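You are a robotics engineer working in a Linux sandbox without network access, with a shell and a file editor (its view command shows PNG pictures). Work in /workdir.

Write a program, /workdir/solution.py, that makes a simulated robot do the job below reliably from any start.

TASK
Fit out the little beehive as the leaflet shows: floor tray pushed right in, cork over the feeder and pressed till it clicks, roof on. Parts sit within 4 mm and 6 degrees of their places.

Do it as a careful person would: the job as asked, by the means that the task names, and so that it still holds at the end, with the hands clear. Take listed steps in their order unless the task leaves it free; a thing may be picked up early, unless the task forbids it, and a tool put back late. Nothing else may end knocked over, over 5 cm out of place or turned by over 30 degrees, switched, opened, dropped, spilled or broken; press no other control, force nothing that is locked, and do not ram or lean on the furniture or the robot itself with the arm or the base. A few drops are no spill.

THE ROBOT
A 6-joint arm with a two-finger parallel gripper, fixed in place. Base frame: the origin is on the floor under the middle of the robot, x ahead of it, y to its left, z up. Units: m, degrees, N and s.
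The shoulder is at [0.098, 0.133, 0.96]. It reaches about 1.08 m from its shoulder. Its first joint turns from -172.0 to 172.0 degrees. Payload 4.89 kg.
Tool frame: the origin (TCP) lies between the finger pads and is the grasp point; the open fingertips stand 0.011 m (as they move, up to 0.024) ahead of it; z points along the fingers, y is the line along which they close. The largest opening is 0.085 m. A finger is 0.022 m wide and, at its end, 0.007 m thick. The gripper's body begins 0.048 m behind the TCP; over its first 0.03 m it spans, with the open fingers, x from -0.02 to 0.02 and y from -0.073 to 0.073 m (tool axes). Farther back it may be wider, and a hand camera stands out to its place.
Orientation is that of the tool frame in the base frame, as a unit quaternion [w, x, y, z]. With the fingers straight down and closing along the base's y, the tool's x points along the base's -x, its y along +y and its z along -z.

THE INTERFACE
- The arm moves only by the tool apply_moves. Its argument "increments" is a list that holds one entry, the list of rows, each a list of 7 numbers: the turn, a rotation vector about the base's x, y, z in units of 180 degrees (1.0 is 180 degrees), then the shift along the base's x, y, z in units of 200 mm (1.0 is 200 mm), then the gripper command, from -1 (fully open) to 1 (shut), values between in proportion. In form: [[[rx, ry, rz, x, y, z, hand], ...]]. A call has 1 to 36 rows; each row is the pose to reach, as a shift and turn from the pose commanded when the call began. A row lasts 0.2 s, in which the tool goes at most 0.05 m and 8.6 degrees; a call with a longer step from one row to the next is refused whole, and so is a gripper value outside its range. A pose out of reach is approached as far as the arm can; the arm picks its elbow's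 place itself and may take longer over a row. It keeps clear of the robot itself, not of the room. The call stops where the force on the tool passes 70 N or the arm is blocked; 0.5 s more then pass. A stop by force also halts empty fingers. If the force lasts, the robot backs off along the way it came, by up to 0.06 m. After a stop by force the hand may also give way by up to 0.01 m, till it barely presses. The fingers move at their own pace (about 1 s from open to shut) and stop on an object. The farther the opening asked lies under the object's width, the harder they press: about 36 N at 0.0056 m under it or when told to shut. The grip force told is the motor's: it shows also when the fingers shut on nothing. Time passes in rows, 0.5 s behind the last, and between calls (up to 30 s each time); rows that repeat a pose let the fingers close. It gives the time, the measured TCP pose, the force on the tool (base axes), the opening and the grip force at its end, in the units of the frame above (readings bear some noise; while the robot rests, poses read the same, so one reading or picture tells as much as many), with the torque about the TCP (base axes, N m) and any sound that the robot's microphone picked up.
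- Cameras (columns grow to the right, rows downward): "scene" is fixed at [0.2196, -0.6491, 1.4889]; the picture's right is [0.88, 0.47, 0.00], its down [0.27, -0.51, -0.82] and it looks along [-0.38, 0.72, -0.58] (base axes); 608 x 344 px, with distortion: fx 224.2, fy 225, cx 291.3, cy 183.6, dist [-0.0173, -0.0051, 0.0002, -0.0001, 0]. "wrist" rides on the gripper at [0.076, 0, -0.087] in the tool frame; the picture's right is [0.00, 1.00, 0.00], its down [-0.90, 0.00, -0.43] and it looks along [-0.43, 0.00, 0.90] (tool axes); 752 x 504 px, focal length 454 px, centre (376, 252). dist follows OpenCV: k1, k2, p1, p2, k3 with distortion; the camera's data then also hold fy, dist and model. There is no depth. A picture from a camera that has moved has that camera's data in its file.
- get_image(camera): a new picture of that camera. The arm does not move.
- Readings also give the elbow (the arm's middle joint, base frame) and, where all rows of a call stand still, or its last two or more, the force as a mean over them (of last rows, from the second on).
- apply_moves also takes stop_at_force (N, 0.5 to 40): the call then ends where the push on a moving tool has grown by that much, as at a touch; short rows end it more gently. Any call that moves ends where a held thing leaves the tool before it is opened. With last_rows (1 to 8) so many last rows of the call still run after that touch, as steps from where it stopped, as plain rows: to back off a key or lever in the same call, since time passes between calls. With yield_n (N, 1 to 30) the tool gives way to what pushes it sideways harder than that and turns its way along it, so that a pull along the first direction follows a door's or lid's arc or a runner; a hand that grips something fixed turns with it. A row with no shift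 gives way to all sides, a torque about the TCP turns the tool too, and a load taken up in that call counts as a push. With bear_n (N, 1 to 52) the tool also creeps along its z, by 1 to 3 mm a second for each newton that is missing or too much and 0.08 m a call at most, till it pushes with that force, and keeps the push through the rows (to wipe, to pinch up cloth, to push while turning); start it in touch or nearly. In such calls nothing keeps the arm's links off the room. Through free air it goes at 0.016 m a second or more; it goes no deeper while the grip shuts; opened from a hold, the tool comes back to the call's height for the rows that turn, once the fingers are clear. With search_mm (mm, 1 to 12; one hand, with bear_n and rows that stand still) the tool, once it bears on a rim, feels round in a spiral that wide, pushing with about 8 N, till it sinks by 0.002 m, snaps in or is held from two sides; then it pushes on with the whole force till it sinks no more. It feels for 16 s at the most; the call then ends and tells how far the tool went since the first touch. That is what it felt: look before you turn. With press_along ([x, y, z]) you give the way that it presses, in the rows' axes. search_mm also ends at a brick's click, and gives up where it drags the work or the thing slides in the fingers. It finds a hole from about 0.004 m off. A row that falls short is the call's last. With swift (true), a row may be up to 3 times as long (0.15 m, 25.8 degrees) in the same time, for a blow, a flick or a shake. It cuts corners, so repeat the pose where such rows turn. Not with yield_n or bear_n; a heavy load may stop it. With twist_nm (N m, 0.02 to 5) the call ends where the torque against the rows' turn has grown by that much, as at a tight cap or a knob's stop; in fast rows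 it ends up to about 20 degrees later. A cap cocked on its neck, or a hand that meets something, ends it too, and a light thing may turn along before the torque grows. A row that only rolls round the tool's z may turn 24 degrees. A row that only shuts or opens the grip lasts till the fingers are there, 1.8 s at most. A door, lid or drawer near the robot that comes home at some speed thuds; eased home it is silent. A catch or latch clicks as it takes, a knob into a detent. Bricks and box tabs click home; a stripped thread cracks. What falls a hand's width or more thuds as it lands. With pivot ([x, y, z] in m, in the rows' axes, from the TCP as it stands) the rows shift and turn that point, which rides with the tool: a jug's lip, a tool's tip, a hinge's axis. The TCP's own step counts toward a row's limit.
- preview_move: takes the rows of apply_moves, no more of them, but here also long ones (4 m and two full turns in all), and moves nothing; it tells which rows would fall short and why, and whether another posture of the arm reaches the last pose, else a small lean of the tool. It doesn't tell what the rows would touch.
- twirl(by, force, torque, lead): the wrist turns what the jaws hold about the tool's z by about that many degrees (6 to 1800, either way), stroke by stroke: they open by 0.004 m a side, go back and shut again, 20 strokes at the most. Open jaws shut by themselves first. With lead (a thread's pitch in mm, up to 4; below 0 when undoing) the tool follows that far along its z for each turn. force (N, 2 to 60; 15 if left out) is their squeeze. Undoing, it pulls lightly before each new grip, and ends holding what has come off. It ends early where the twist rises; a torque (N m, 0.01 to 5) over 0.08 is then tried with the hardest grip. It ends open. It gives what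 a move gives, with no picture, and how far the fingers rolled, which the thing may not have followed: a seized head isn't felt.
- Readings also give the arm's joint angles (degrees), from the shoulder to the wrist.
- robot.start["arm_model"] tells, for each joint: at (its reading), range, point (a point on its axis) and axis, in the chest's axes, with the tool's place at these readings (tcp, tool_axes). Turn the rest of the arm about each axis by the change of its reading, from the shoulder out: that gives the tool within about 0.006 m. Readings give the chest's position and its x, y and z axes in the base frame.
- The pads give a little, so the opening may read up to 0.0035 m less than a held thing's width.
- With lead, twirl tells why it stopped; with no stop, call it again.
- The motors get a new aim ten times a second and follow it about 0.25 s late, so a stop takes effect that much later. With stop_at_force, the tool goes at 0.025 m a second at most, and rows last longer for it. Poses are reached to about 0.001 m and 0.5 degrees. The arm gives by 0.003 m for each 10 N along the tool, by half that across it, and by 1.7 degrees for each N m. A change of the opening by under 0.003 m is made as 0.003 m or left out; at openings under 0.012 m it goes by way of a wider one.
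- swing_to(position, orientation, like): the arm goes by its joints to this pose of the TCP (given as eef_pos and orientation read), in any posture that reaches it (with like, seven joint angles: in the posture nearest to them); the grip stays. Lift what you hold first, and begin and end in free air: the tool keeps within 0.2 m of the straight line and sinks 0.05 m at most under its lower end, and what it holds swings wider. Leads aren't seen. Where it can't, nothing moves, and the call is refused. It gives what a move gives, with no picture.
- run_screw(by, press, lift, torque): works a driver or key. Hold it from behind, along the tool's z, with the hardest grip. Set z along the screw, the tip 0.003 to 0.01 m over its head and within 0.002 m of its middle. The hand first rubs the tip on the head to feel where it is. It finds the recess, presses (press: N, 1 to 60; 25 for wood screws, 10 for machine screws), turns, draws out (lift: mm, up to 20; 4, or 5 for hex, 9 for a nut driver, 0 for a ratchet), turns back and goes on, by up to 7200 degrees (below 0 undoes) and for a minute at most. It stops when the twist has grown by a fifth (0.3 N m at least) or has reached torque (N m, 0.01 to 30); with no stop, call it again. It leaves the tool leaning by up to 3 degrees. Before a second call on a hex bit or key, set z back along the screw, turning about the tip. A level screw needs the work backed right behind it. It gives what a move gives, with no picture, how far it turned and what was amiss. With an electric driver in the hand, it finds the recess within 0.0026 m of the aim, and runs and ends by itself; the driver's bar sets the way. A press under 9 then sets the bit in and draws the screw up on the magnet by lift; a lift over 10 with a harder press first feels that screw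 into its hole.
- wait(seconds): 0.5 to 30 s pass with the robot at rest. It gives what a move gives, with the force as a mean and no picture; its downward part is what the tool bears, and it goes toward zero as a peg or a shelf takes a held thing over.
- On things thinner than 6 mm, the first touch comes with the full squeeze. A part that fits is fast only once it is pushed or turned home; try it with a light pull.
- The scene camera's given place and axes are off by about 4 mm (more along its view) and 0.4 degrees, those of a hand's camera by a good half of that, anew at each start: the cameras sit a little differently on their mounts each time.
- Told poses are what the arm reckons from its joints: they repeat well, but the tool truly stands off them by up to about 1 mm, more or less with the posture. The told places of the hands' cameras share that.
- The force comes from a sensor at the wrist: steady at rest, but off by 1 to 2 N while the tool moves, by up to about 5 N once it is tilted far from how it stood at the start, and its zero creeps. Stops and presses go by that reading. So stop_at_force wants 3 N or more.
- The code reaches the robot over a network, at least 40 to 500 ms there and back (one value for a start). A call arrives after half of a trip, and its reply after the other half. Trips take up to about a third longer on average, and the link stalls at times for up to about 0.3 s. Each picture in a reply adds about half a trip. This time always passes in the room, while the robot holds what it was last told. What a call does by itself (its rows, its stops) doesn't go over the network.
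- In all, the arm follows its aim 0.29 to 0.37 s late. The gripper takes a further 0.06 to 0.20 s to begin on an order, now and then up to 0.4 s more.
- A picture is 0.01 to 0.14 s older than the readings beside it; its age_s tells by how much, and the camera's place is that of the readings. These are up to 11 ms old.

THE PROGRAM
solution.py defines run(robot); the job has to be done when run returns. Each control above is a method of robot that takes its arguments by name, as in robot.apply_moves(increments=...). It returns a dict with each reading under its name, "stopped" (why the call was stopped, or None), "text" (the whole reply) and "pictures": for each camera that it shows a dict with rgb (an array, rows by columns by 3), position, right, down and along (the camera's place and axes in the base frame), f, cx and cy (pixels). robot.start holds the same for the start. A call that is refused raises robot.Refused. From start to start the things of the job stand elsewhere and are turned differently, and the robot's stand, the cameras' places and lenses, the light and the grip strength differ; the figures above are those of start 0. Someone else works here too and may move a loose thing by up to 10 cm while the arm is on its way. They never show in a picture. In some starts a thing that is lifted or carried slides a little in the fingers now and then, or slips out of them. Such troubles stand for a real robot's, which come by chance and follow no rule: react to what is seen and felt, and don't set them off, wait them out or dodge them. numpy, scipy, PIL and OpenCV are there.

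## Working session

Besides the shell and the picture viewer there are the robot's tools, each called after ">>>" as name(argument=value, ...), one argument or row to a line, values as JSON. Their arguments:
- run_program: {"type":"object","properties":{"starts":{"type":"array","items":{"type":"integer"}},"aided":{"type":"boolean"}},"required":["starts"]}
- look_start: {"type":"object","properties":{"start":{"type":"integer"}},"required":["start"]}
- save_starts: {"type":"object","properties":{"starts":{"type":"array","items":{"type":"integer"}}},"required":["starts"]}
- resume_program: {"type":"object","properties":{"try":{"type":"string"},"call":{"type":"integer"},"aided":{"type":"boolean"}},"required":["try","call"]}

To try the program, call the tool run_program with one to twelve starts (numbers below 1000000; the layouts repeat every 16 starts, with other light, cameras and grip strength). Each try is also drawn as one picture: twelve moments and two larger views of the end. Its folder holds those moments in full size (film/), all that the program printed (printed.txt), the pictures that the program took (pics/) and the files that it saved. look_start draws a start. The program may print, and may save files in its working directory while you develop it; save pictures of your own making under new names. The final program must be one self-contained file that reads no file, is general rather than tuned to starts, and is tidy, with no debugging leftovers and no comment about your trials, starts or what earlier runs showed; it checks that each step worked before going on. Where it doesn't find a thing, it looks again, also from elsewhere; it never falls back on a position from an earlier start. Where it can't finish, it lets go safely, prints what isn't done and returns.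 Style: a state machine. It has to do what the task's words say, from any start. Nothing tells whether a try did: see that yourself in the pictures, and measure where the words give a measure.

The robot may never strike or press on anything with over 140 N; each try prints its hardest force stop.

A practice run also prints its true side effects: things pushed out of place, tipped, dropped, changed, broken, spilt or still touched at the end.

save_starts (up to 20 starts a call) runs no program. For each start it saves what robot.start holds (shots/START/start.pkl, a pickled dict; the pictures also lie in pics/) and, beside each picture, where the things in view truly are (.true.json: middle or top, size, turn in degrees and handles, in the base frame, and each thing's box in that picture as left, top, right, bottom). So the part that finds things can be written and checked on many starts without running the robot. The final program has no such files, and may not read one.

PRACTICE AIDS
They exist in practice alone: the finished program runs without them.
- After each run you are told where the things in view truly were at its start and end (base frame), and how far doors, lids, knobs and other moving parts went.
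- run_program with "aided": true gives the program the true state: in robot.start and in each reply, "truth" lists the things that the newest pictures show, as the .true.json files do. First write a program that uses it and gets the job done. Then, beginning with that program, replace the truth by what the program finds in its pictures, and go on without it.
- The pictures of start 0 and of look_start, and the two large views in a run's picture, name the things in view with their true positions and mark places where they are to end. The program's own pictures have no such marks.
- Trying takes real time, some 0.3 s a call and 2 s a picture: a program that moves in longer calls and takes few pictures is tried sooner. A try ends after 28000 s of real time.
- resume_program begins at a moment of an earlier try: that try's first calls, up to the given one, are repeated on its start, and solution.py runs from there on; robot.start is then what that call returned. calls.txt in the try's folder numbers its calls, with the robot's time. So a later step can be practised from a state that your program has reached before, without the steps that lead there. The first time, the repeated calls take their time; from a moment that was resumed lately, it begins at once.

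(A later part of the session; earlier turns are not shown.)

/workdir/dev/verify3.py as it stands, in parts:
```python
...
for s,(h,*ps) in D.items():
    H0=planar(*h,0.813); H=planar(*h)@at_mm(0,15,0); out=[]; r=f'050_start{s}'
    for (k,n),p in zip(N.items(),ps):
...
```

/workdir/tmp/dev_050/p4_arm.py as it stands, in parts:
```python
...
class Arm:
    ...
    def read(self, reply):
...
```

View /workdir/tmp/o.png

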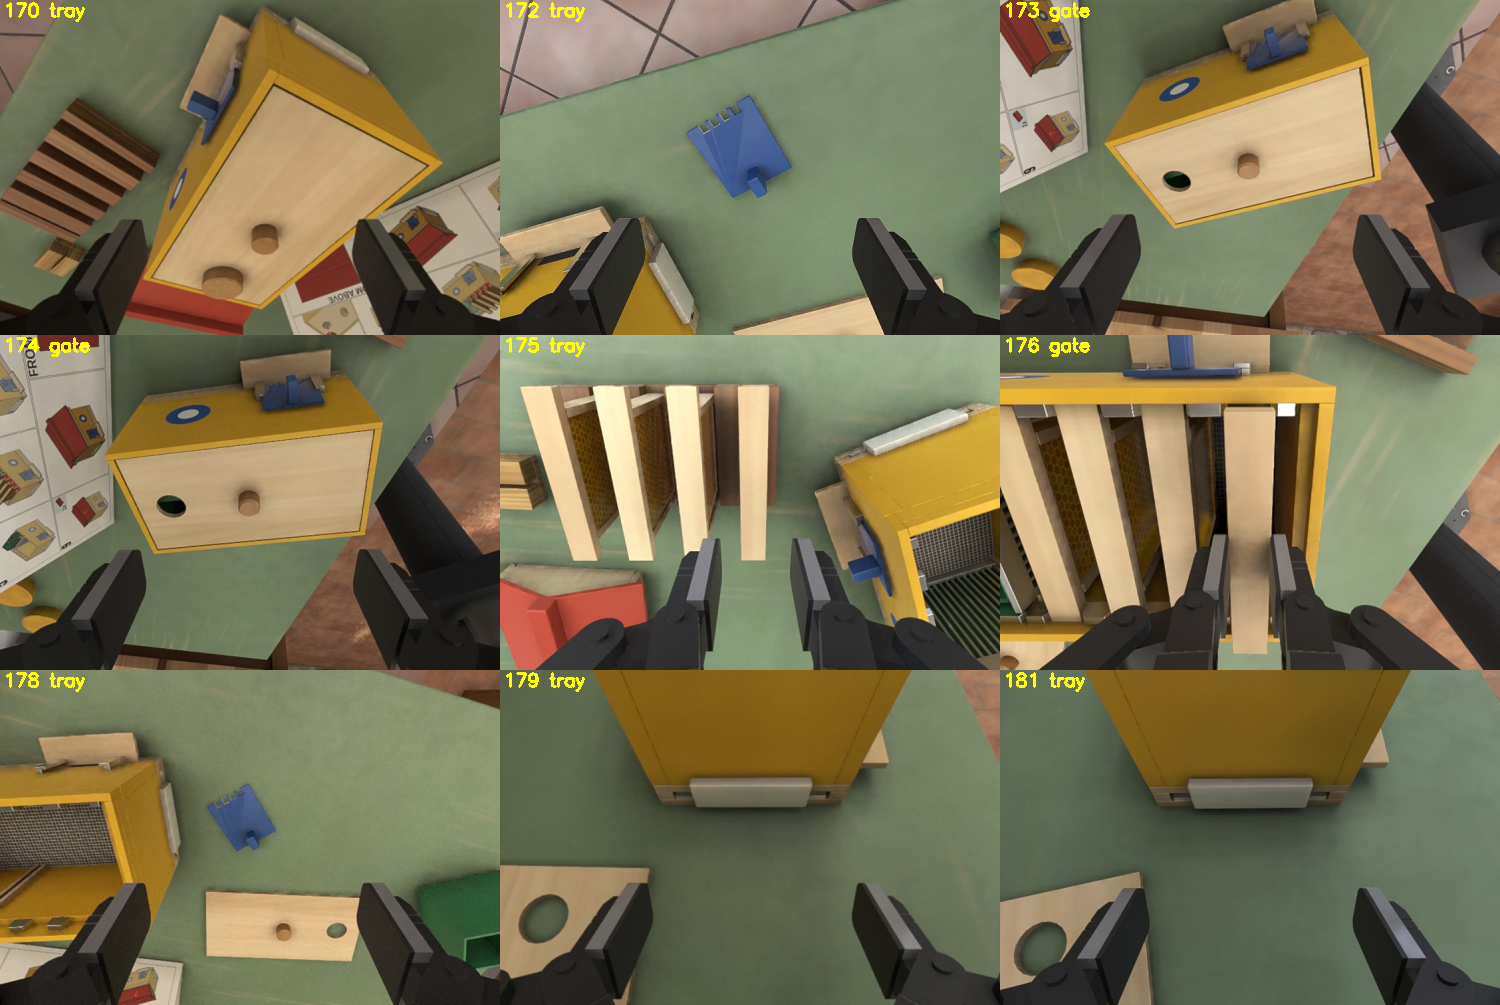

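>>> run_program(
  starts=[182,183,184,185,186,187,188,189,190,191,192,193],
)

```text
start 182: the program ran to its end; ended at 916 s after 397 calls; force stops 0; side effects: none; picture: runs/051_start182/film.png
truly, at the start (base frame, m): hive body middle [0.607, 0.196, 0.813], turned -127.0 degrees; floor tray middle [0.399, 0.319, 0.754], turned 129.0 degrees; entrance gate middle [0.928, -0.134, 0.751], turned 30.0 degrees; queen excluder middle [0.778, -0.098, 0.803], turned -37.0 degrees; feeder middle [0.311, 0.517, 0.792], turned 20.0 degrees; comb frame middle [0.643, 0.005, 0.798], turned -37.0 degrees; comb frame middle [0.676, -0.021, 0.798], turned -37.0 degrees; comb frame middle [0.71, -0.046, 0.798], turned -37.0 degrees; comb frame middle [0.743, -0.072, 0.798], turned -37.0 degrees; crown board middle [0.476, 0.577, 0.751], turned -35.0 degrees; hive roof middle [0.987, -0.011, 0.778], turned 138.0 degrees; cork middle [0.864, -0.277, 0.75], turned 71.0 degrees
truly, at the end (base frame, m): hive body middle [0.652, 0.17, 0.813], turned -37.0 degrees; entrance gate middle [0.57, 0.148, 0.802], turned -37.0 degrees; hive roof middle [0.661, 0.181, 0.908], turned 143.0 degrees; leaflet middle [0.86, 0.452, 0.873], turned -39.0 degrees; frame holder middle [0.711, -0.047, 0.754], turned -37.0 degrees
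While trying to put the feeder in: the feeder slipped out of the fingers.
The hive is fitted out.

start 183: the program ran to its end; ended at 761 s after 327 calls; force stops 0; side effects: none; picture: runs/051_start183/film.png
truly, at the start (base frame, m): hive body middle [0.574, 0.202, 0.813], turned 69.0 degrees; floor tray middle [0.309, 0.388, 0.754], turned 98.0 degrees; entrance gate middle [0.836, -0.215, 0.745], turned 54.0 degrees; queen excluder middle [0.774, -0.074, 0.803], turned -45.0 degrees; feeder middle [0.202, 0.518, 0.792], turned 124.0 degrees; comb frame middle [0.654, 0.046, 0.798], turned -45.0 degrees; comb frame middle [0.684, 0.016, 0.798], turned -45.0 degrees; comb frame middle [0.713, -0.013, 0.798], turned -45.0 degrees; comb frame middle [0.743, -0.043, 0.798], turned -45.0 degrees; crown board middle [0.485, 0.499, 0.751], turned -36.0 degrees; hive roof middle [0.855, 0.084, 0.778], turned -44.0 degrees; cork middle [0.943, -0.086, 0.75], turned 158.0 degrees; frame holder middle [0.714, -0.014, 0.754], turned -45.0 degrees; gate holder middle [0.852, -0.109, 0.753], turned 45.0 degrees
truly, at the end (base frame, m): hive body middle [0.595, 0.235, 0.813], turned 69.0 degrees; floor tray middle [0.572, 0.218, 0.762], turned 69.0 degrees; hive roof middle [0.582, 0.241, 0.908], turned -111.0 degrees
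The hive is fitted out.

start 184: the program ran to its end; ended at 848 s after 354 calls; force stops 0; side effects: none; picture: runs/051_start184/film.png
truly, at the start (base frame, m): hive body middle [0.512, 0.167, 0.813], turned -130.0 degrees; floor tray middle [0.335, 0.323, 0.754], turned 163.0 degrees; entrance gate middle [0.821, -0.231, 0.751], turned -64.0 degrees; queen excluder middle [0.702, -0.132, 0.803], turned -54.0 degrees; feeder middle [0.214, 0.47, 0.792], turned -51.0 degrees; comb frame middle [0.602, 0.006, 0.798], turned -54.0 degrees; comb frame middle [0.627, -0.028, 0.798], turned -54.0 degrees; comb frame middle [0.651, -0.062, 0.798], turned -54.0 degrees; comb frame middle [0.676, -0.096, 0.798], turned -54.0 degrees; crown board middle [0.48, 0.466, 0.751], turned -40.0 degrees; hive roof middle [0.839, 0.064, 0.778], turned -43.0 degrees; cork middle [0.723, -0.221, 0.75], turned 133.0 degrees
truly, at the end (base frame, m): hive body middle [0.571, 0.197, 0.813], turned 65.0 degrees; floor tray middle [0.548, 0.181, 0.762], turned 65.0 degrees; hive roof middle [0.558, 0.203, 0.908], turned -115.0 degrees; leaflet middle [0.793, 0.449, 0.873], turned -44.0 degrees
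The hive is fitted out.

start 185: the program ran to its end; ended at 1048 s after 453 calls; force stops 0; side effects: none; picture: runs/051_start185/film.png
truly, at the start (base frame, m): hive body middle [0.673, 0.188, 0.813], turned 74.0 degrees; floor tray middle [0.4, 0.324, 0.754], turned -79.0 degrees; entrance gate middle [1.047, -0.279, 0.745], turned 134.0 degrees; queen excluder middle [0.838, -0.134, 0.803], turned -42.0 degrees; feeder middle [0.392, 0.581, 0.792], turned -102.0 degrees; comb frame middle [0.71, -0.021, 0.798], turned -42.0 degrees; comb frame middle [0.742, -0.049, 0.798], turned -42.0 degrees; comb frame middle [0.773, -0.077, 0.798], turned -42.0 degrees; comb frame middle [0.805, -0.105, 0.798], turned -42.0 degrees; crown board middle [0.63, 0.507, 0.751], turned 52.0 degrees; hive roof middle [0.951, 0.01, 0.778], turned -41.0 degrees; cork middle [0.77, -0.224, 0.75], turned -168.0 degrees; frame holder middle [0.774, -0.078, 0.754], turned -42.0 degrees
truly, at the end (base frame, m): hive body middle [0.673, 0.188, 0.813], turned 74.0 degrees; floor tray middle [0.652, 0.169, 0.762], turned 74.0 degrees; hive roof middle [0.658, 0.191, 0.908], turned -106.0 degrees
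While trying to put the gate in: the gate slipped out of the fingers.
While trying to put the feeder in: the feeder slipped out of the fingers.
The hive is fitted out.

start 186: the program ran to its end; ended at 658 s after 333 calls; force stops 0; side effects: none; picture: runs/051_start186/film.png
truly, at the start (base frame, m): hive body middle [0.664, 0.239, 0.813], turned -148.0 degrees; floor tray middle [0.37, 0.413, 0.754], turned 82.0 degrees; entrance gate middle [0.939, -0.197, 0.745], turned 45.0 degrees; queen excluder middle [0.806, -0.08, 0.803], turned -46.0 degrees; feeder middle [0.198, 0.514, 0.792], turned -97.0 degrees; comb frame middle [0.688, 0.042, 0.798], turned -46.0 degrees; comb frame middle [0.717, 0.012, 0.798], turned -46.0 degrees; comb frame middle [0.746, -0.018, 0.798], turned -46.0 degrees; comb frame middle [0.776, -0.048, 0.798], turned -46.0 degrees; crown board middle [0.552, 0.514, 0.751], turned -49.0 degrees; hive roof middle [1.028, 0.071, 0.778], turned -117.0 degrees; cork middle [0.859, -0.144, 0.75], turned 111.0 degrees
truly, at the end (base frame, m): hive body middle [0.674, 0.207, 0.813], turned -28.0 degrees; floor tray middle [0.66, 0.232, 0.762], turned -28.0 degrees; entrance gate middle [0.596, 0.173, 0.802], turned -28.0 degrees; hive roof middle [0.68, 0.221, 0.908], turned -28.0 degrees; leaflet middle [0.889, 0.467, 0.873], turned -51.0 degrees
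The hive is fitted out.

start 187: the program ran to its end; ended at 899 s after 371 calls; force stops 0; side effects: none; picture: runs/051_start187/film.png
truly, at the start (base frame, m): hive body middle [0.59, 0.199, 0.813], turned 54.0 degrees; floor tray middle [0.309, 0.296, 0.754], turned -41.0 degrees; entrance gate middle [0.885, -0.299, 0.745], turned -120.0 degrees; queen excluder middle [0.774, -0.145, 0.803], turned -45.0 degrees; feeder middle [0.225, 0.548, 0.792], turned -46.0 degrees; comb frame middle [0.654, -0.025, 0.798], turned -45.0 degrees; comb frame middle [0.684, -0.054, 0.798], turned -45.0 degrees; comb frame middle [0.713, -0.084, 0.798], turned -45.0 degrees; comb frame middle [0.743, -0.114, 0.798], turned -45.0 degrees; crown board middle [0.437, 0.557, 0.751], turned 130.0 degrees; hive roof middle [0.837, 0.048, 0.778], turned -43.0 degrees; cork middle [0.684, -0.209, 0.75], turned 163.0 degrees
truly, at the end (base frame, m): hive body middle [0.614, 0.214, 0.813], turned 67.0 degrees; floor tray middle [0.591, 0.197, 0.762], turned 67.0 degrees; entrance gate middle [0.655, 0.14, 0.802], turned 67.0 degrees; hive roof middle [0.6, 0.22, 0.908], turned -113.0 degrees
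While trying to put the frame 4 in: the frame 4 slipped out of the fingers.
The hive is fitted out.

start 188: the program ran to its end; ended at 769 s after 350 calls; force stops 0; side effects: none; picture: runs/051_start188/film.png
truly, at the start (base frame, m): hive body middle [0.58, 0.307, 0.813], turned -43.0 degrees; floor tray middle [0.393, 0.511, 0.754], turned -36.0 degrees; entrance gate middle [0.674, 0.025, 0.745], turned -62.0 degrees; queen excluder middle [0.81, 0.032, 0.803], turned -45.0 degrees; feeder middle [0.314, 0.706, 0.792], turned -21.0 degrees; comb frame middle [0.689, 0.152, 0.798], turned -45.0 degrees; comb frame middle [0.719, 0.122, 0.798], turned -45.0 degrees; comb frame middle [0.749, 0.093, 0.798], turned -45.0 degrees; comb frame middle [0.779, 0.063, 0.798], turned -45.0 degrees; crown board middle [0.51, 0.617, 0.751], turned -40.0 degrees; hive roof middle [0.919, 0.209, 0.778], turned -49.0 degrees; cork middle [0.928, -0.121, 0.75], turned -112.0 degrees
truly, at the end (base frame, m): hive body middle [0.59, 0.309, 0.813], turned -43.0 degrees; entrance gate middle [0.505, 0.296, 0.802], turned -43.0 degrees; hive roof middle [0.6, 0.321, 0.908], turned -43.0 degrees; leaflet middle [0.895, 0.542, 0.873], turned -47.0 degrees
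While trying to put the crown board in: the crown board slipped out of the fingers.
The hive is fitted out.

start 189: the program ran to its end; ended at 947 s after 375 calls; force stops 0; side effects: none; picture: runs/051_start189/film.png
truly, at the start (base frame, m): hive body middle [0.557, 0.288, 0.813], turned 65.0 degrees; floor tray middle [0.342, 0.45, 0.754], turned -51.0 degrees; entrance gate middle [0.613, -0.063, 0.745], turned 10.0 degrees; queen excluder middle [0.739, -0.039, 0.803], turned -45.0 degrees; feeder middle [0.241, 0.351, 0.792], turned 56.0 degrees; comb frame middle [0.619, 0.081, 0.798], turned -45.0 degrees; comb frame middle [0.648, 0.052, 0.798], turned -45.0 degrees; comb frame middle [0.678, 0.022, 0.798], turned -45.0 degrees; comb frame middle [0.708, -0.008, 0.798], turned -45.0 degrees; crown board middle [0.44, 0.66, 0.751], turned -53.0 degrees; hive roof middle [0.923, 0.043, 0.778], turned -55.0 degrees; cork middle [0.862, -0.132, 0.75], turned 45.0 degrees; frame holder middle [0.679, 0.021, 0.754], turned -45.0 degrees; leaflet middle [0.778, 0.48, 0.873], turned -46.0 degrees
truly, at the end (base frame, m): hive body middle [0.555, 0.317, 0.813], turned 80.0 degrees; floor tray middle [0.536, 0.296, 0.762], turned 80.0 degrees; entrance gate middle [0.612, 0.253, 0.802], turned 80.0 degrees; hive roof middle [0.54, 0.32, 0.908], turned -100.0 degrees; leaflet middle [0.778, 0.48, 0.873], turned -46.0 degrees
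While trying to put the frame 1 in: the frame 1 slipped out of the fingers.
The hive is fitted out.

start 190: the program ran to its end; ended at 956 s after 396 calls; force stops 0; side effects: none; picture: runs/051_start190/film.png
truly, at the start (base frame, m): hive body middle [0.64, 0.191, 0.813], turned 52.0 degrees; floor tray middle [0.413, 0.349, 0.754], turned -42.0 degrees; entrance gate middle [0.652, -0.091, 0.745], turned -76.0 degrees; queen excluder middle [0.795, -0.095, 0.803], turned -52.0 degrees; feeder middle [0.35, 0.581, 0.792], turned 48.0 degrees; comb frame middle [0.69, 0.039, 0.798], turned -52.0 degrees; comb frame middle [0.716, 0.006, 0.798], turned -52.0 degrees; comb frame middle [0.742, -0.027, 0.798], turned -52.0 degrees; comb frame middle [0.768, -0.06, 0.798], turned -52.0 degrees; crown board middle [0.509, 0.465, 0.751], turned -43.0 degrees; hive roof middle [0.966, 0.019, 0.778], turned -45.0 degrees; cork middle [0.878, -0.273, 0.75], turned 133.0 degrees; frame holder middle [0.743, -0.028, 0.754], turned -52.0 degrees; gate holder middle [0.887, -0.145, 0.753], turned 45.0 degrees
truly, at the end (base frame, m): hive body middle [0.635, 0.214, 0.813], turned 67.0 degrees; floor tray middle [0.612, 0.198, 0.762], turned 67.0 degrees; hive roof middle [0.621, 0.22, 0.908], turned -113.0 degrees
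While trying to put the excluder in: the excluder slipped out of the fingers.
While trying to put the frame 4 in: there is no free way.
The hive is fitted out.

start 191: the program ran to its end; ended at 810 s after 357 calls; force stops 0; side effects: none; picture: runs/051_start191/film.png
truly, at the start (base frame, m): hive body middle [0.678, 0.178, 0.813], turned 130.0 degrees; floor tray middle [0.47, 0.33, 0.754], turned -105.0 degrees; entrance gate middle [1.032, -0.191, 0.745], turned 63.0 degrees; queen excluder middle [0.877, -0.116, 0.803], turned -42.0 degrees; feeder middle [0.316, 0.456, 0.792], turned -31.0 degrees; comb frame middle [0.751, -0.001, 0.798], turned -42.0 degrees; comb frame middle [0.782, -0.029, 0.798], turned -42.0 degrees; comb frame middle [0.813, -0.058, 0.798], turned -42.0 degrees; comb frame middle [0.844, -0.086, 0.798], turned -42.0 degrees; crown board middle [0.591, 0.493, 0.751], turned -48.0 degrees; hive roof middle [1.103, 0.057, 0.778], turned -137.0 degrees; cork middle [0.953, -0.279, 0.75], turned -34.0 degrees
truly, at the end (base frame, m): hive body middle [0.694, 0.196, 0.813], turned 70.0 degrees; floor tray middle [0.671, 0.178, 0.762], turned 70.0 degrees; hive roof middle [0.679, 0.201, 0.908], turned -110.0 degrees
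While trying to put the feeder in: the fingers missed the feeder.
The hive is fitted out.

start 192: the program ran to its end; ended at 953 s after 379 calls; force stops 0; side effects: none; picture: runs/051_start192/film.png
truly, at the start (base frame, m): hive body middle [0.678, 0.342, 0.813], turned -145.0 degrees; floor tray middle [0.457, 0.458, 0.754], turned -175.0 degrees; entrance gate middle [1.038, 0.057, 0.745], turned 47.0 degrees; queen excluder middle [0.81, 0.032, 0.803], turned -45.0 degrees; feeder middle [0.298, 0.607, 0.792], turned 149.0 degrees; comb frame middle [0.689, 0.152, 0.798], turned -45.0 degrees; comb frame middle [0.719, 0.122, 0.798], turned -45.0 degrees; comb frame middle [0.749, 0.093, 0.798], turned -45.0 degrees; comb frame middle [0.779, 0.063, 0.798], turned -45.0 degrees; crown board middle [0.528, 0.697, 0.751], turned 134.0 degrees; hive roof middle [0.908, 0.194, 0.778], turned 137.0 degrees; cork middle [0.852, -0.119, 0.75], turned 36.0 degrees; frame holder middle [0.75, 0.092, 0.754], turned -45.0 degrees
truly, at the end (base frame, m): hive body middle [0.693, 0.374, 0.813], turned 65.0 degrees; floor tray middle [0.669, 0.359, 0.762], turned 65.0 degrees; hive roof middle [0.679, 0.381, 0.908], turned 65.0 degrees; frame holder middle [0.75, 0.092, 0.754], turned -45.0 degrees
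While trying to put the feeder in: the feeder slipped out of the fingers.
The hive is fitted out.

start 193: the program ran to its end; ended at 742 s after 362 calls; force stops 0; side effects: none; picture: runs/051_start193/film.png
truly, at the start (base frame, m): hive body middle [0.69, 0.245, 0.813], turned -42.0 degrees; floor tray middle [0.418, 0.422, 0.754], turned -82.0 degrees; entrance gate middle [0.957, -0.17, 0.745], turned 42.0 degrees; queen excluder middle [0.874, -0.048, 0.803], turned -43.0 degrees; feeder middle [0.292, 0.615, 0.792], turned 101.0 degrees; comb frame middle [0.75, 0.067, 0.798], turned -43.0 degrees; comb frame middle [0.78, 0.039, 0.798], turned -43.0 degrees; comb frame middle [0.811, 0.01, 0.798], turned -43.0 degrees; comb frame middle [0.842, -0.018, 0.798], turned -43.0 degrees; crown board middle [0.587, 0.532, 0.751], turned -45.0 degrees; hive roof middle [0.972, 0.12, 0.778], turned -44.0 degrees; cork middle [1.065, -0.104, 0.75], turned 36.0 degrees
truly, at the end (base frame, m): hive body middle [0.69, 0.245, 0.813], turned -42.0 degrees; floor tray middle [0.682, 0.272, 0.762], turned -42.0 degrees; entrance gate middle [0.606, 0.231, 0.802], turned -42.0 degrees; hive roof middle [0.699, 0.256, 0.908], turned -43.0 degrees; leaflet middle [0.847, 0.584, 0.873], turned -52.0 degrees
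The hive is fitted out.
```

```bash
cd /workdir
python3 - <<'E'
s=open('dev/verify3.py').read()
a=s.index('D={'); b=s.index('N={')
s=s[:a]+'''D={182:((.652,.17,-37),None,(.57,.148,.802,-37),(.661,.181,.908,143)),
183:((.595,.235,69),(.572,.218,.762,69),None,(.582,.241,.908,-111)),
184:((.571,.197,65),(.548,.181,.762,65),None,(.558,.203,.908,-115)),
185:((.673,.188,74),(.652,.169,.762,74),None,(.658,.191,.908,-106)),
186:((.674,.207,-28),(.66,.232,.762,-28),(.596,.173,.802,-28),(.68,.221,.908,-28)),
187:((.614,.214,67),(.591,.197,.762,67),(.655,.14,.802,67),(.6,.22,.908,-113)),
188:((.59,.309,-43),None,(.505,.296,.802,-43),(.6,.321,.908,-43)),
189:((.555,.317,80),(.536,.296,.762,80),(.612,.253,.802,80),(.54,.32,.908,-100)),
190:((.635,.214,67),(.612,.198,.762,67),None,(.621,.22,.908,-113)),
191:((.694,.196,70),(.671,.178,.762,70),None,(.679,.201,.908,-110)),
192:((.693,.374,65),(.669,.359,.762,65),None,(.679,.381,.908,65)),
193:((.69,.245,-42),(.682,.272,.762,-42),(.606,.231,.802,-42),(.699,.256,.908,-43))}
'''+s[b:].replace('050_start','051_start').replace('tmp/o.png','tmp/o3.png')
open('tmp/verify3b.py','w').write(s)
E
A="182:.652,.17,-37 183:.595,.235,69 184:.571,.197,65 185:.673,.188,74 186:.674,.207,-28 187:.614,.214,67 188:.59,.309,-43 189:.555,.317,80 190:.635,.214,67 191:.694,.196,70 192:.693,.374,65 193:.69,.245,-42"
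sed "s#tmp/o.png#tmp/o1.png#" dev/verify.py > tmp/verify1b.py
(python3 tmp/verify3b.py > tmp/v3.txt; python3 tmp/verify1b.py 051 $A | awk '{print $1,$14,$15,$16,$17}' > tmp/v1.txt) &
python3 dev/verify2.py 051 $A; wait; cat tmp/v3.txt tmp/v1.txt
```

```text
182 exr 1.9/0.4(0.85) fer 1.1/0.2(0.72) fr1 0.9/0.2(0.80) fr2 1.6/0.2(0.79) fr3 2.1/0.1(0.89) fr4 1.1/0.2(0.88)
183 exr 1.0/0.3(0.85) fer 0.7/0.1(0.71) fr1 0.7/0.1(0.80) fr2 1.3/0.3(0.90) fr3 1.1/0.2(0.90) fr4 1.1/0.2(0.88)
184 exr 1.8/0.5(0.94) fer 1.0/0.1(0.76) fr1 1.5/0.2(0.79) fr2 1.7/0.3(0.93) fr3 1.2/0.1(0.91) fr4 1.2/0.3(0.91)
185 exr 1.1/0.3(0.86) fer 1.0/0.2(0.68) fr1 0.9/0.2(0.77) fr2 1.8/0.1(0.91) fr3 1.0/0.2(0.91) fr4 2.0/0.1(0.89)
186 exr 0.9/0.2(0.90) fer 1.6/0.1(0.79) fr1 1.4/0.3(0.78) fr2 1.4/0.2(0.92) fr3 1.2/0.1(0.90) fr4 2.0/0.1(0.89)
187 exr 1.2/0.2(0.82) fer 0.6/0.3(0.71) fr1 0.6/0.4(0.89) fr2 1.8/0.2(0.85) fr3 1.0/0.0(0.88) fr4 1.0/0.1(0.89)
188 exr 1.7/0.3(0.85) fer 1.4/0.1(0.80) fr1 3.1/0.2(0.84) fr2 1.8/0.5(0.77) fr3 2.3/0.1(0.82) fr4 1.6/0.0(0.76)
189 exr 0.9/0.3(0.79) fer 1.0/0.1(0.71) fr1 1.8/0.1(0.80) fr2 1.5/0.4(0.77) fr3 1.9/0.2(0.71) fr4 1.7/0.0(0.67)
190 exr 1.2/0.1(0.82) fer 0.9/0.2(0.79) fr1 1.5/0.2(0.76) fr2 2.1/0.4(0.77) fr3 3.2/0.2(0.80) fr4 1.5/0.0(0.85)
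191 exr 0.8/0.2(0.85) fer 1.4/0.2(0.84) fr1 1.0/0.2(0.81) fr2 2.1/0.2(0.90) fr3 1.4/0.1(0.90) fr4 1.5/0.1(0.88)
192 exr 1.4/0.2(0.84) fer 0.6/0.2(0.67) fr1 2.0/0.1(0.79) fr2 0.9/0.1(0.89) fr3 1.9/0.2(0.88) fr4 1.3/0.0(0.86)
193 exr 0.8/0.3(0.91) fer 1.3/0.1(0.76) fr1 2.0/0.1(0.79) fr2 0.7/0.1(0.93) fr3 0.9/0.1(0.91) fr4 1.3/0.0(0.89)
182 tray seen 1.3 mm 0.5 deg (0.71, #93); gate true 0.5 mm 0 deg; roof true 1.0 mm 0 deg
183 tray true 0.7 mm 0 deg; gate seen 0.6 mm 0.5 deg (0.69, #318); roof true 1.2 mm 0 deg
184 tray true 1.2 mm 0 deg; gate seen 0.6 mm 0.4 deg (0.69, #164); roof true 0.7 mm 0 deg
185 tray true 0.6 mm 0 deg; gate seen 0.4 mm 0.5 deg (0.73, #159); roof true 1.3 mm 0 deg
186 tray true 0.8 mm 0 deg; gate true 0.4 mm 0 deg; roof true 1.3 mm 0 deg
187 tray true 1.2 mm 0 deg; gate true 0.4 mm 0 deg; roof true 0.2 mm 0 deg
188 tray seen 0.3 mm 0.3 deg (0.81, #299); gate true 1.3 mm 0 deg; roof true 1.1 mm 0 deg
189 tray true 0.5 mm 0 deg; gate true 1.0 mm 0 deg; roof true 0.5 mm 0 deg
190 tray true 0.2 mm 0 deg; gate seen 0.4 mm 0.2 deg (0.68, #380); roof true 0.2 mm 0 deg
191 tray true 1.4 mm 0 deg; gate seen 0.4 mm 0.2 deg (0.70, #145); roof true 0.9 mm 0 deg
192 tray true 0.5 mm 0 deg; gate seen 0.7 mm 1.1 deg (0.70, #149); roof true 0.8 mm 0 deg
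193 tray true 0.6 mm 0 deg; gate true 0.6 mm 0 deg; roof true 1.0 mm -1 deg
182 crd 0.9(0.91) cok 0.9(0.86)
183 crd 0.8(0.89) cok 1.1(0.82)
184 crd 0.7(0.89) cok 1.0(0.81)
185 crd 1.2(0.91) cok 0.9(0.82)
186 crd 0.9(0.89) cok 1.7(0.80)
187 crd 0.9(0.89) cok 1.3(0.81)
188 crd 2.8(0.87) cok 2.2(0.85)
189 crd 0.9(0.90) cok 1.2(0.83)
190 crd 0.7(0.90) cok 1.0(0.86)
191 crd 1.7(0.88) cok 1.8(0.85)
192 crd 1.2(0.84) cok 1.1(0.85)
193 crd 0.8(0.92) cok 0.9(0.81)
```

View /workdir/tmp/o.png

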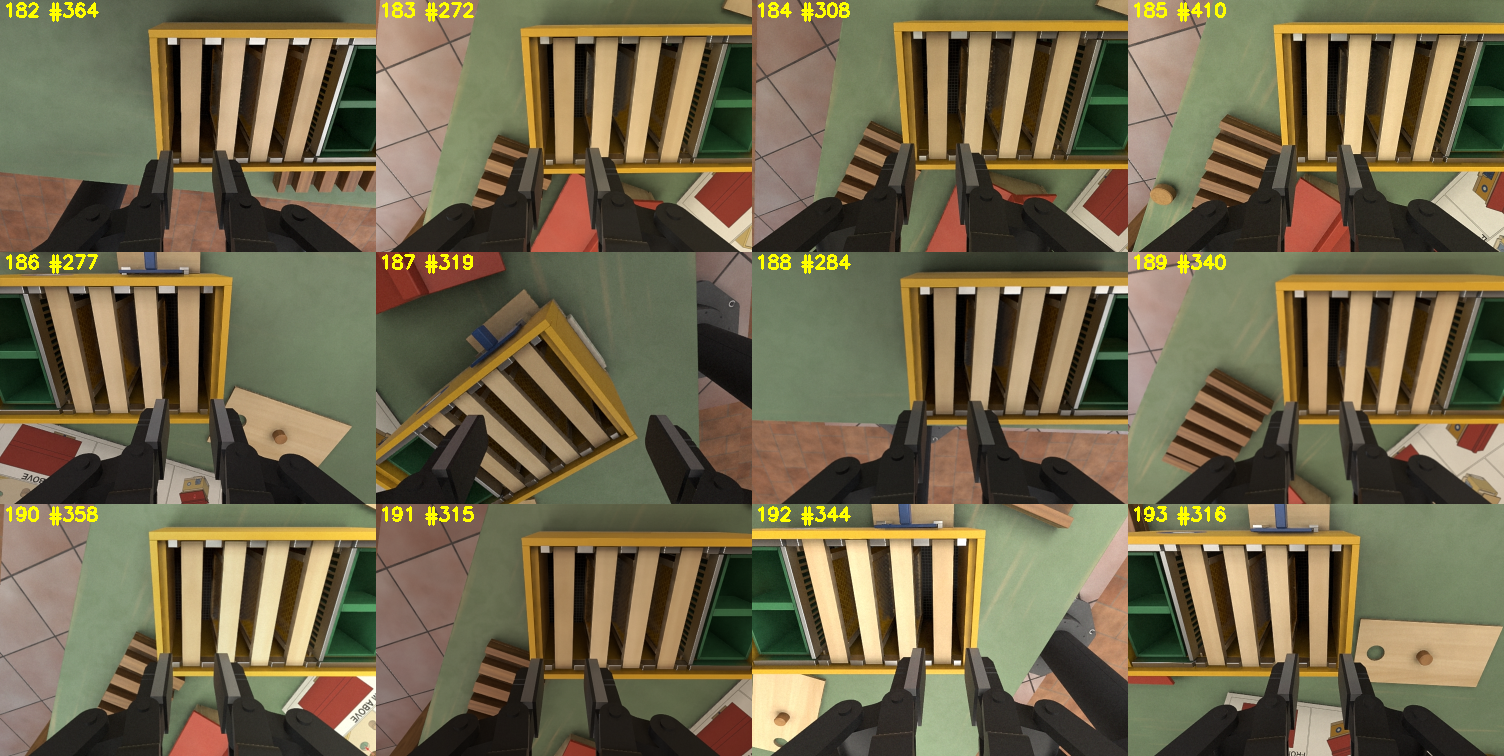

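View /workdir/tmp/o1.png

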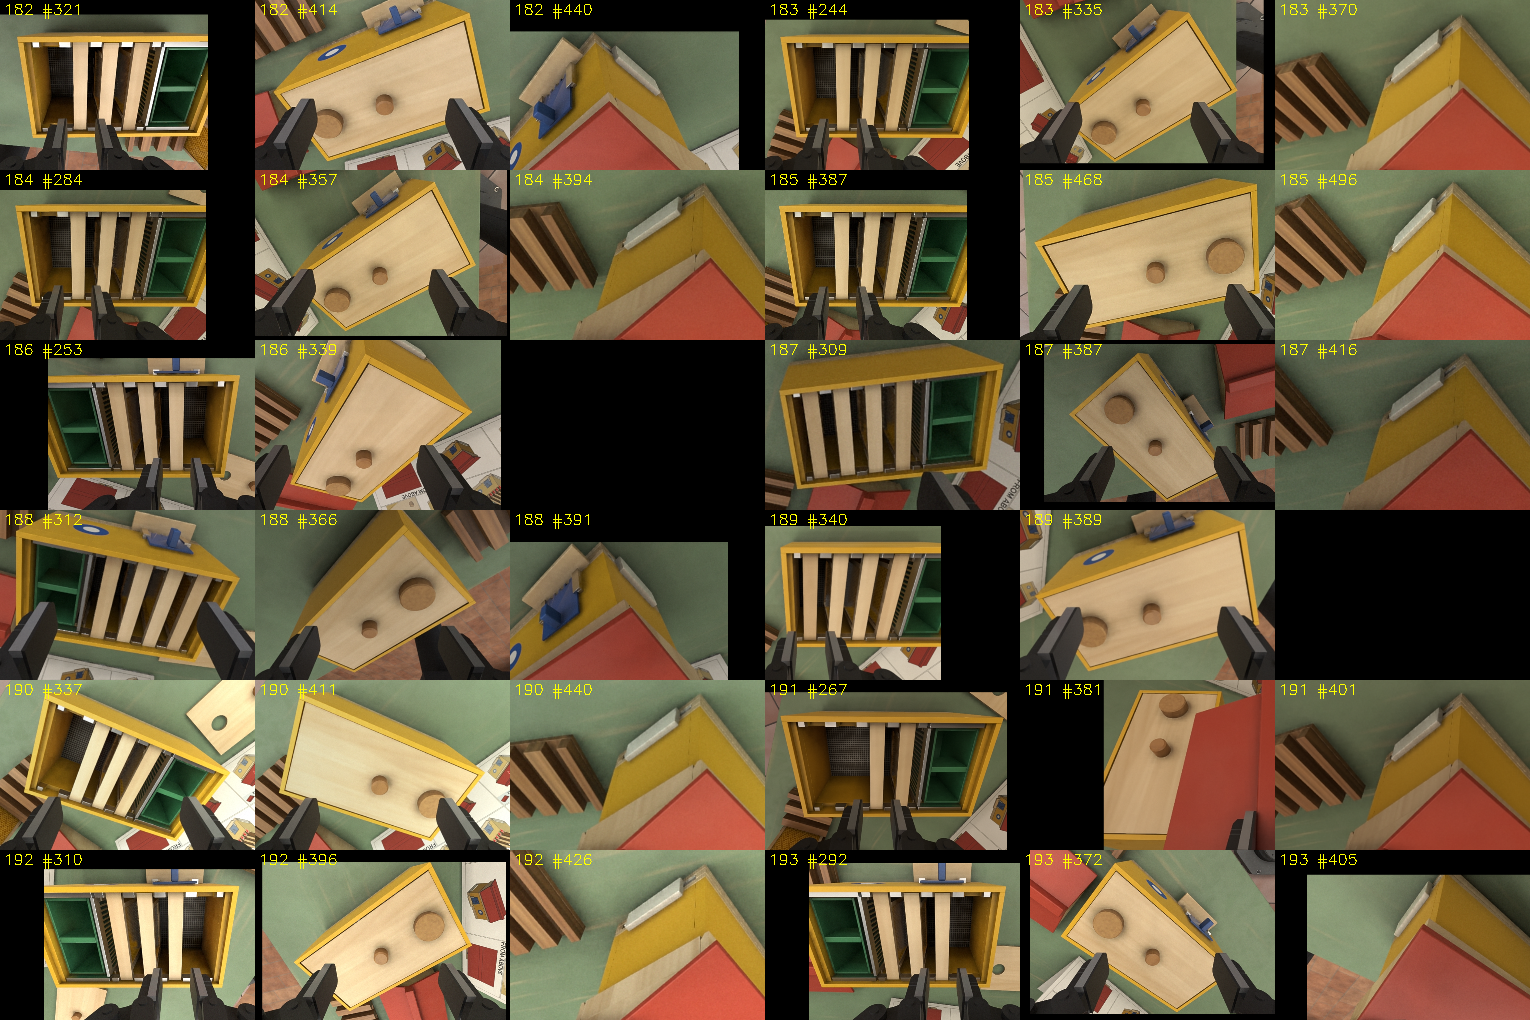

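```bash
cd /workdir; cmp solution.py runs/051_start193/solution.py && cmp solution.py runs/050_start170/solution.py && echo same; grep -nE "open\(|pickle|truth|np\.load|imread|imwrite|note\(|sleep|TODO|trial|\brun [0-9]|start [0-9]" solution.py; grep -n "print(" solution.py; grep -h "While" runs/05[01]_*/printed.txt | sed 's/.*: //' | sed -E 's/the [a-z 0-9]+ slipped/X slipped/; s/missed the .*/missed X/' | sort | uniq -c; grep -l "slipped" runs/05[01]_*/printed.txt | wc -l; grep -l "fitted out" runs/05[01]_*/printed.txt | wc -l
```

```text
same
2560:            print(f"While trying to {state}: {trouble}.")
2564:    print(f"Not done: {'; '.join(left)}." if left else "The hive is fitted out.")
      8 X slipped out of the fingers.
      5 the fingers missed X
      1 there is no free way.
7
24
```

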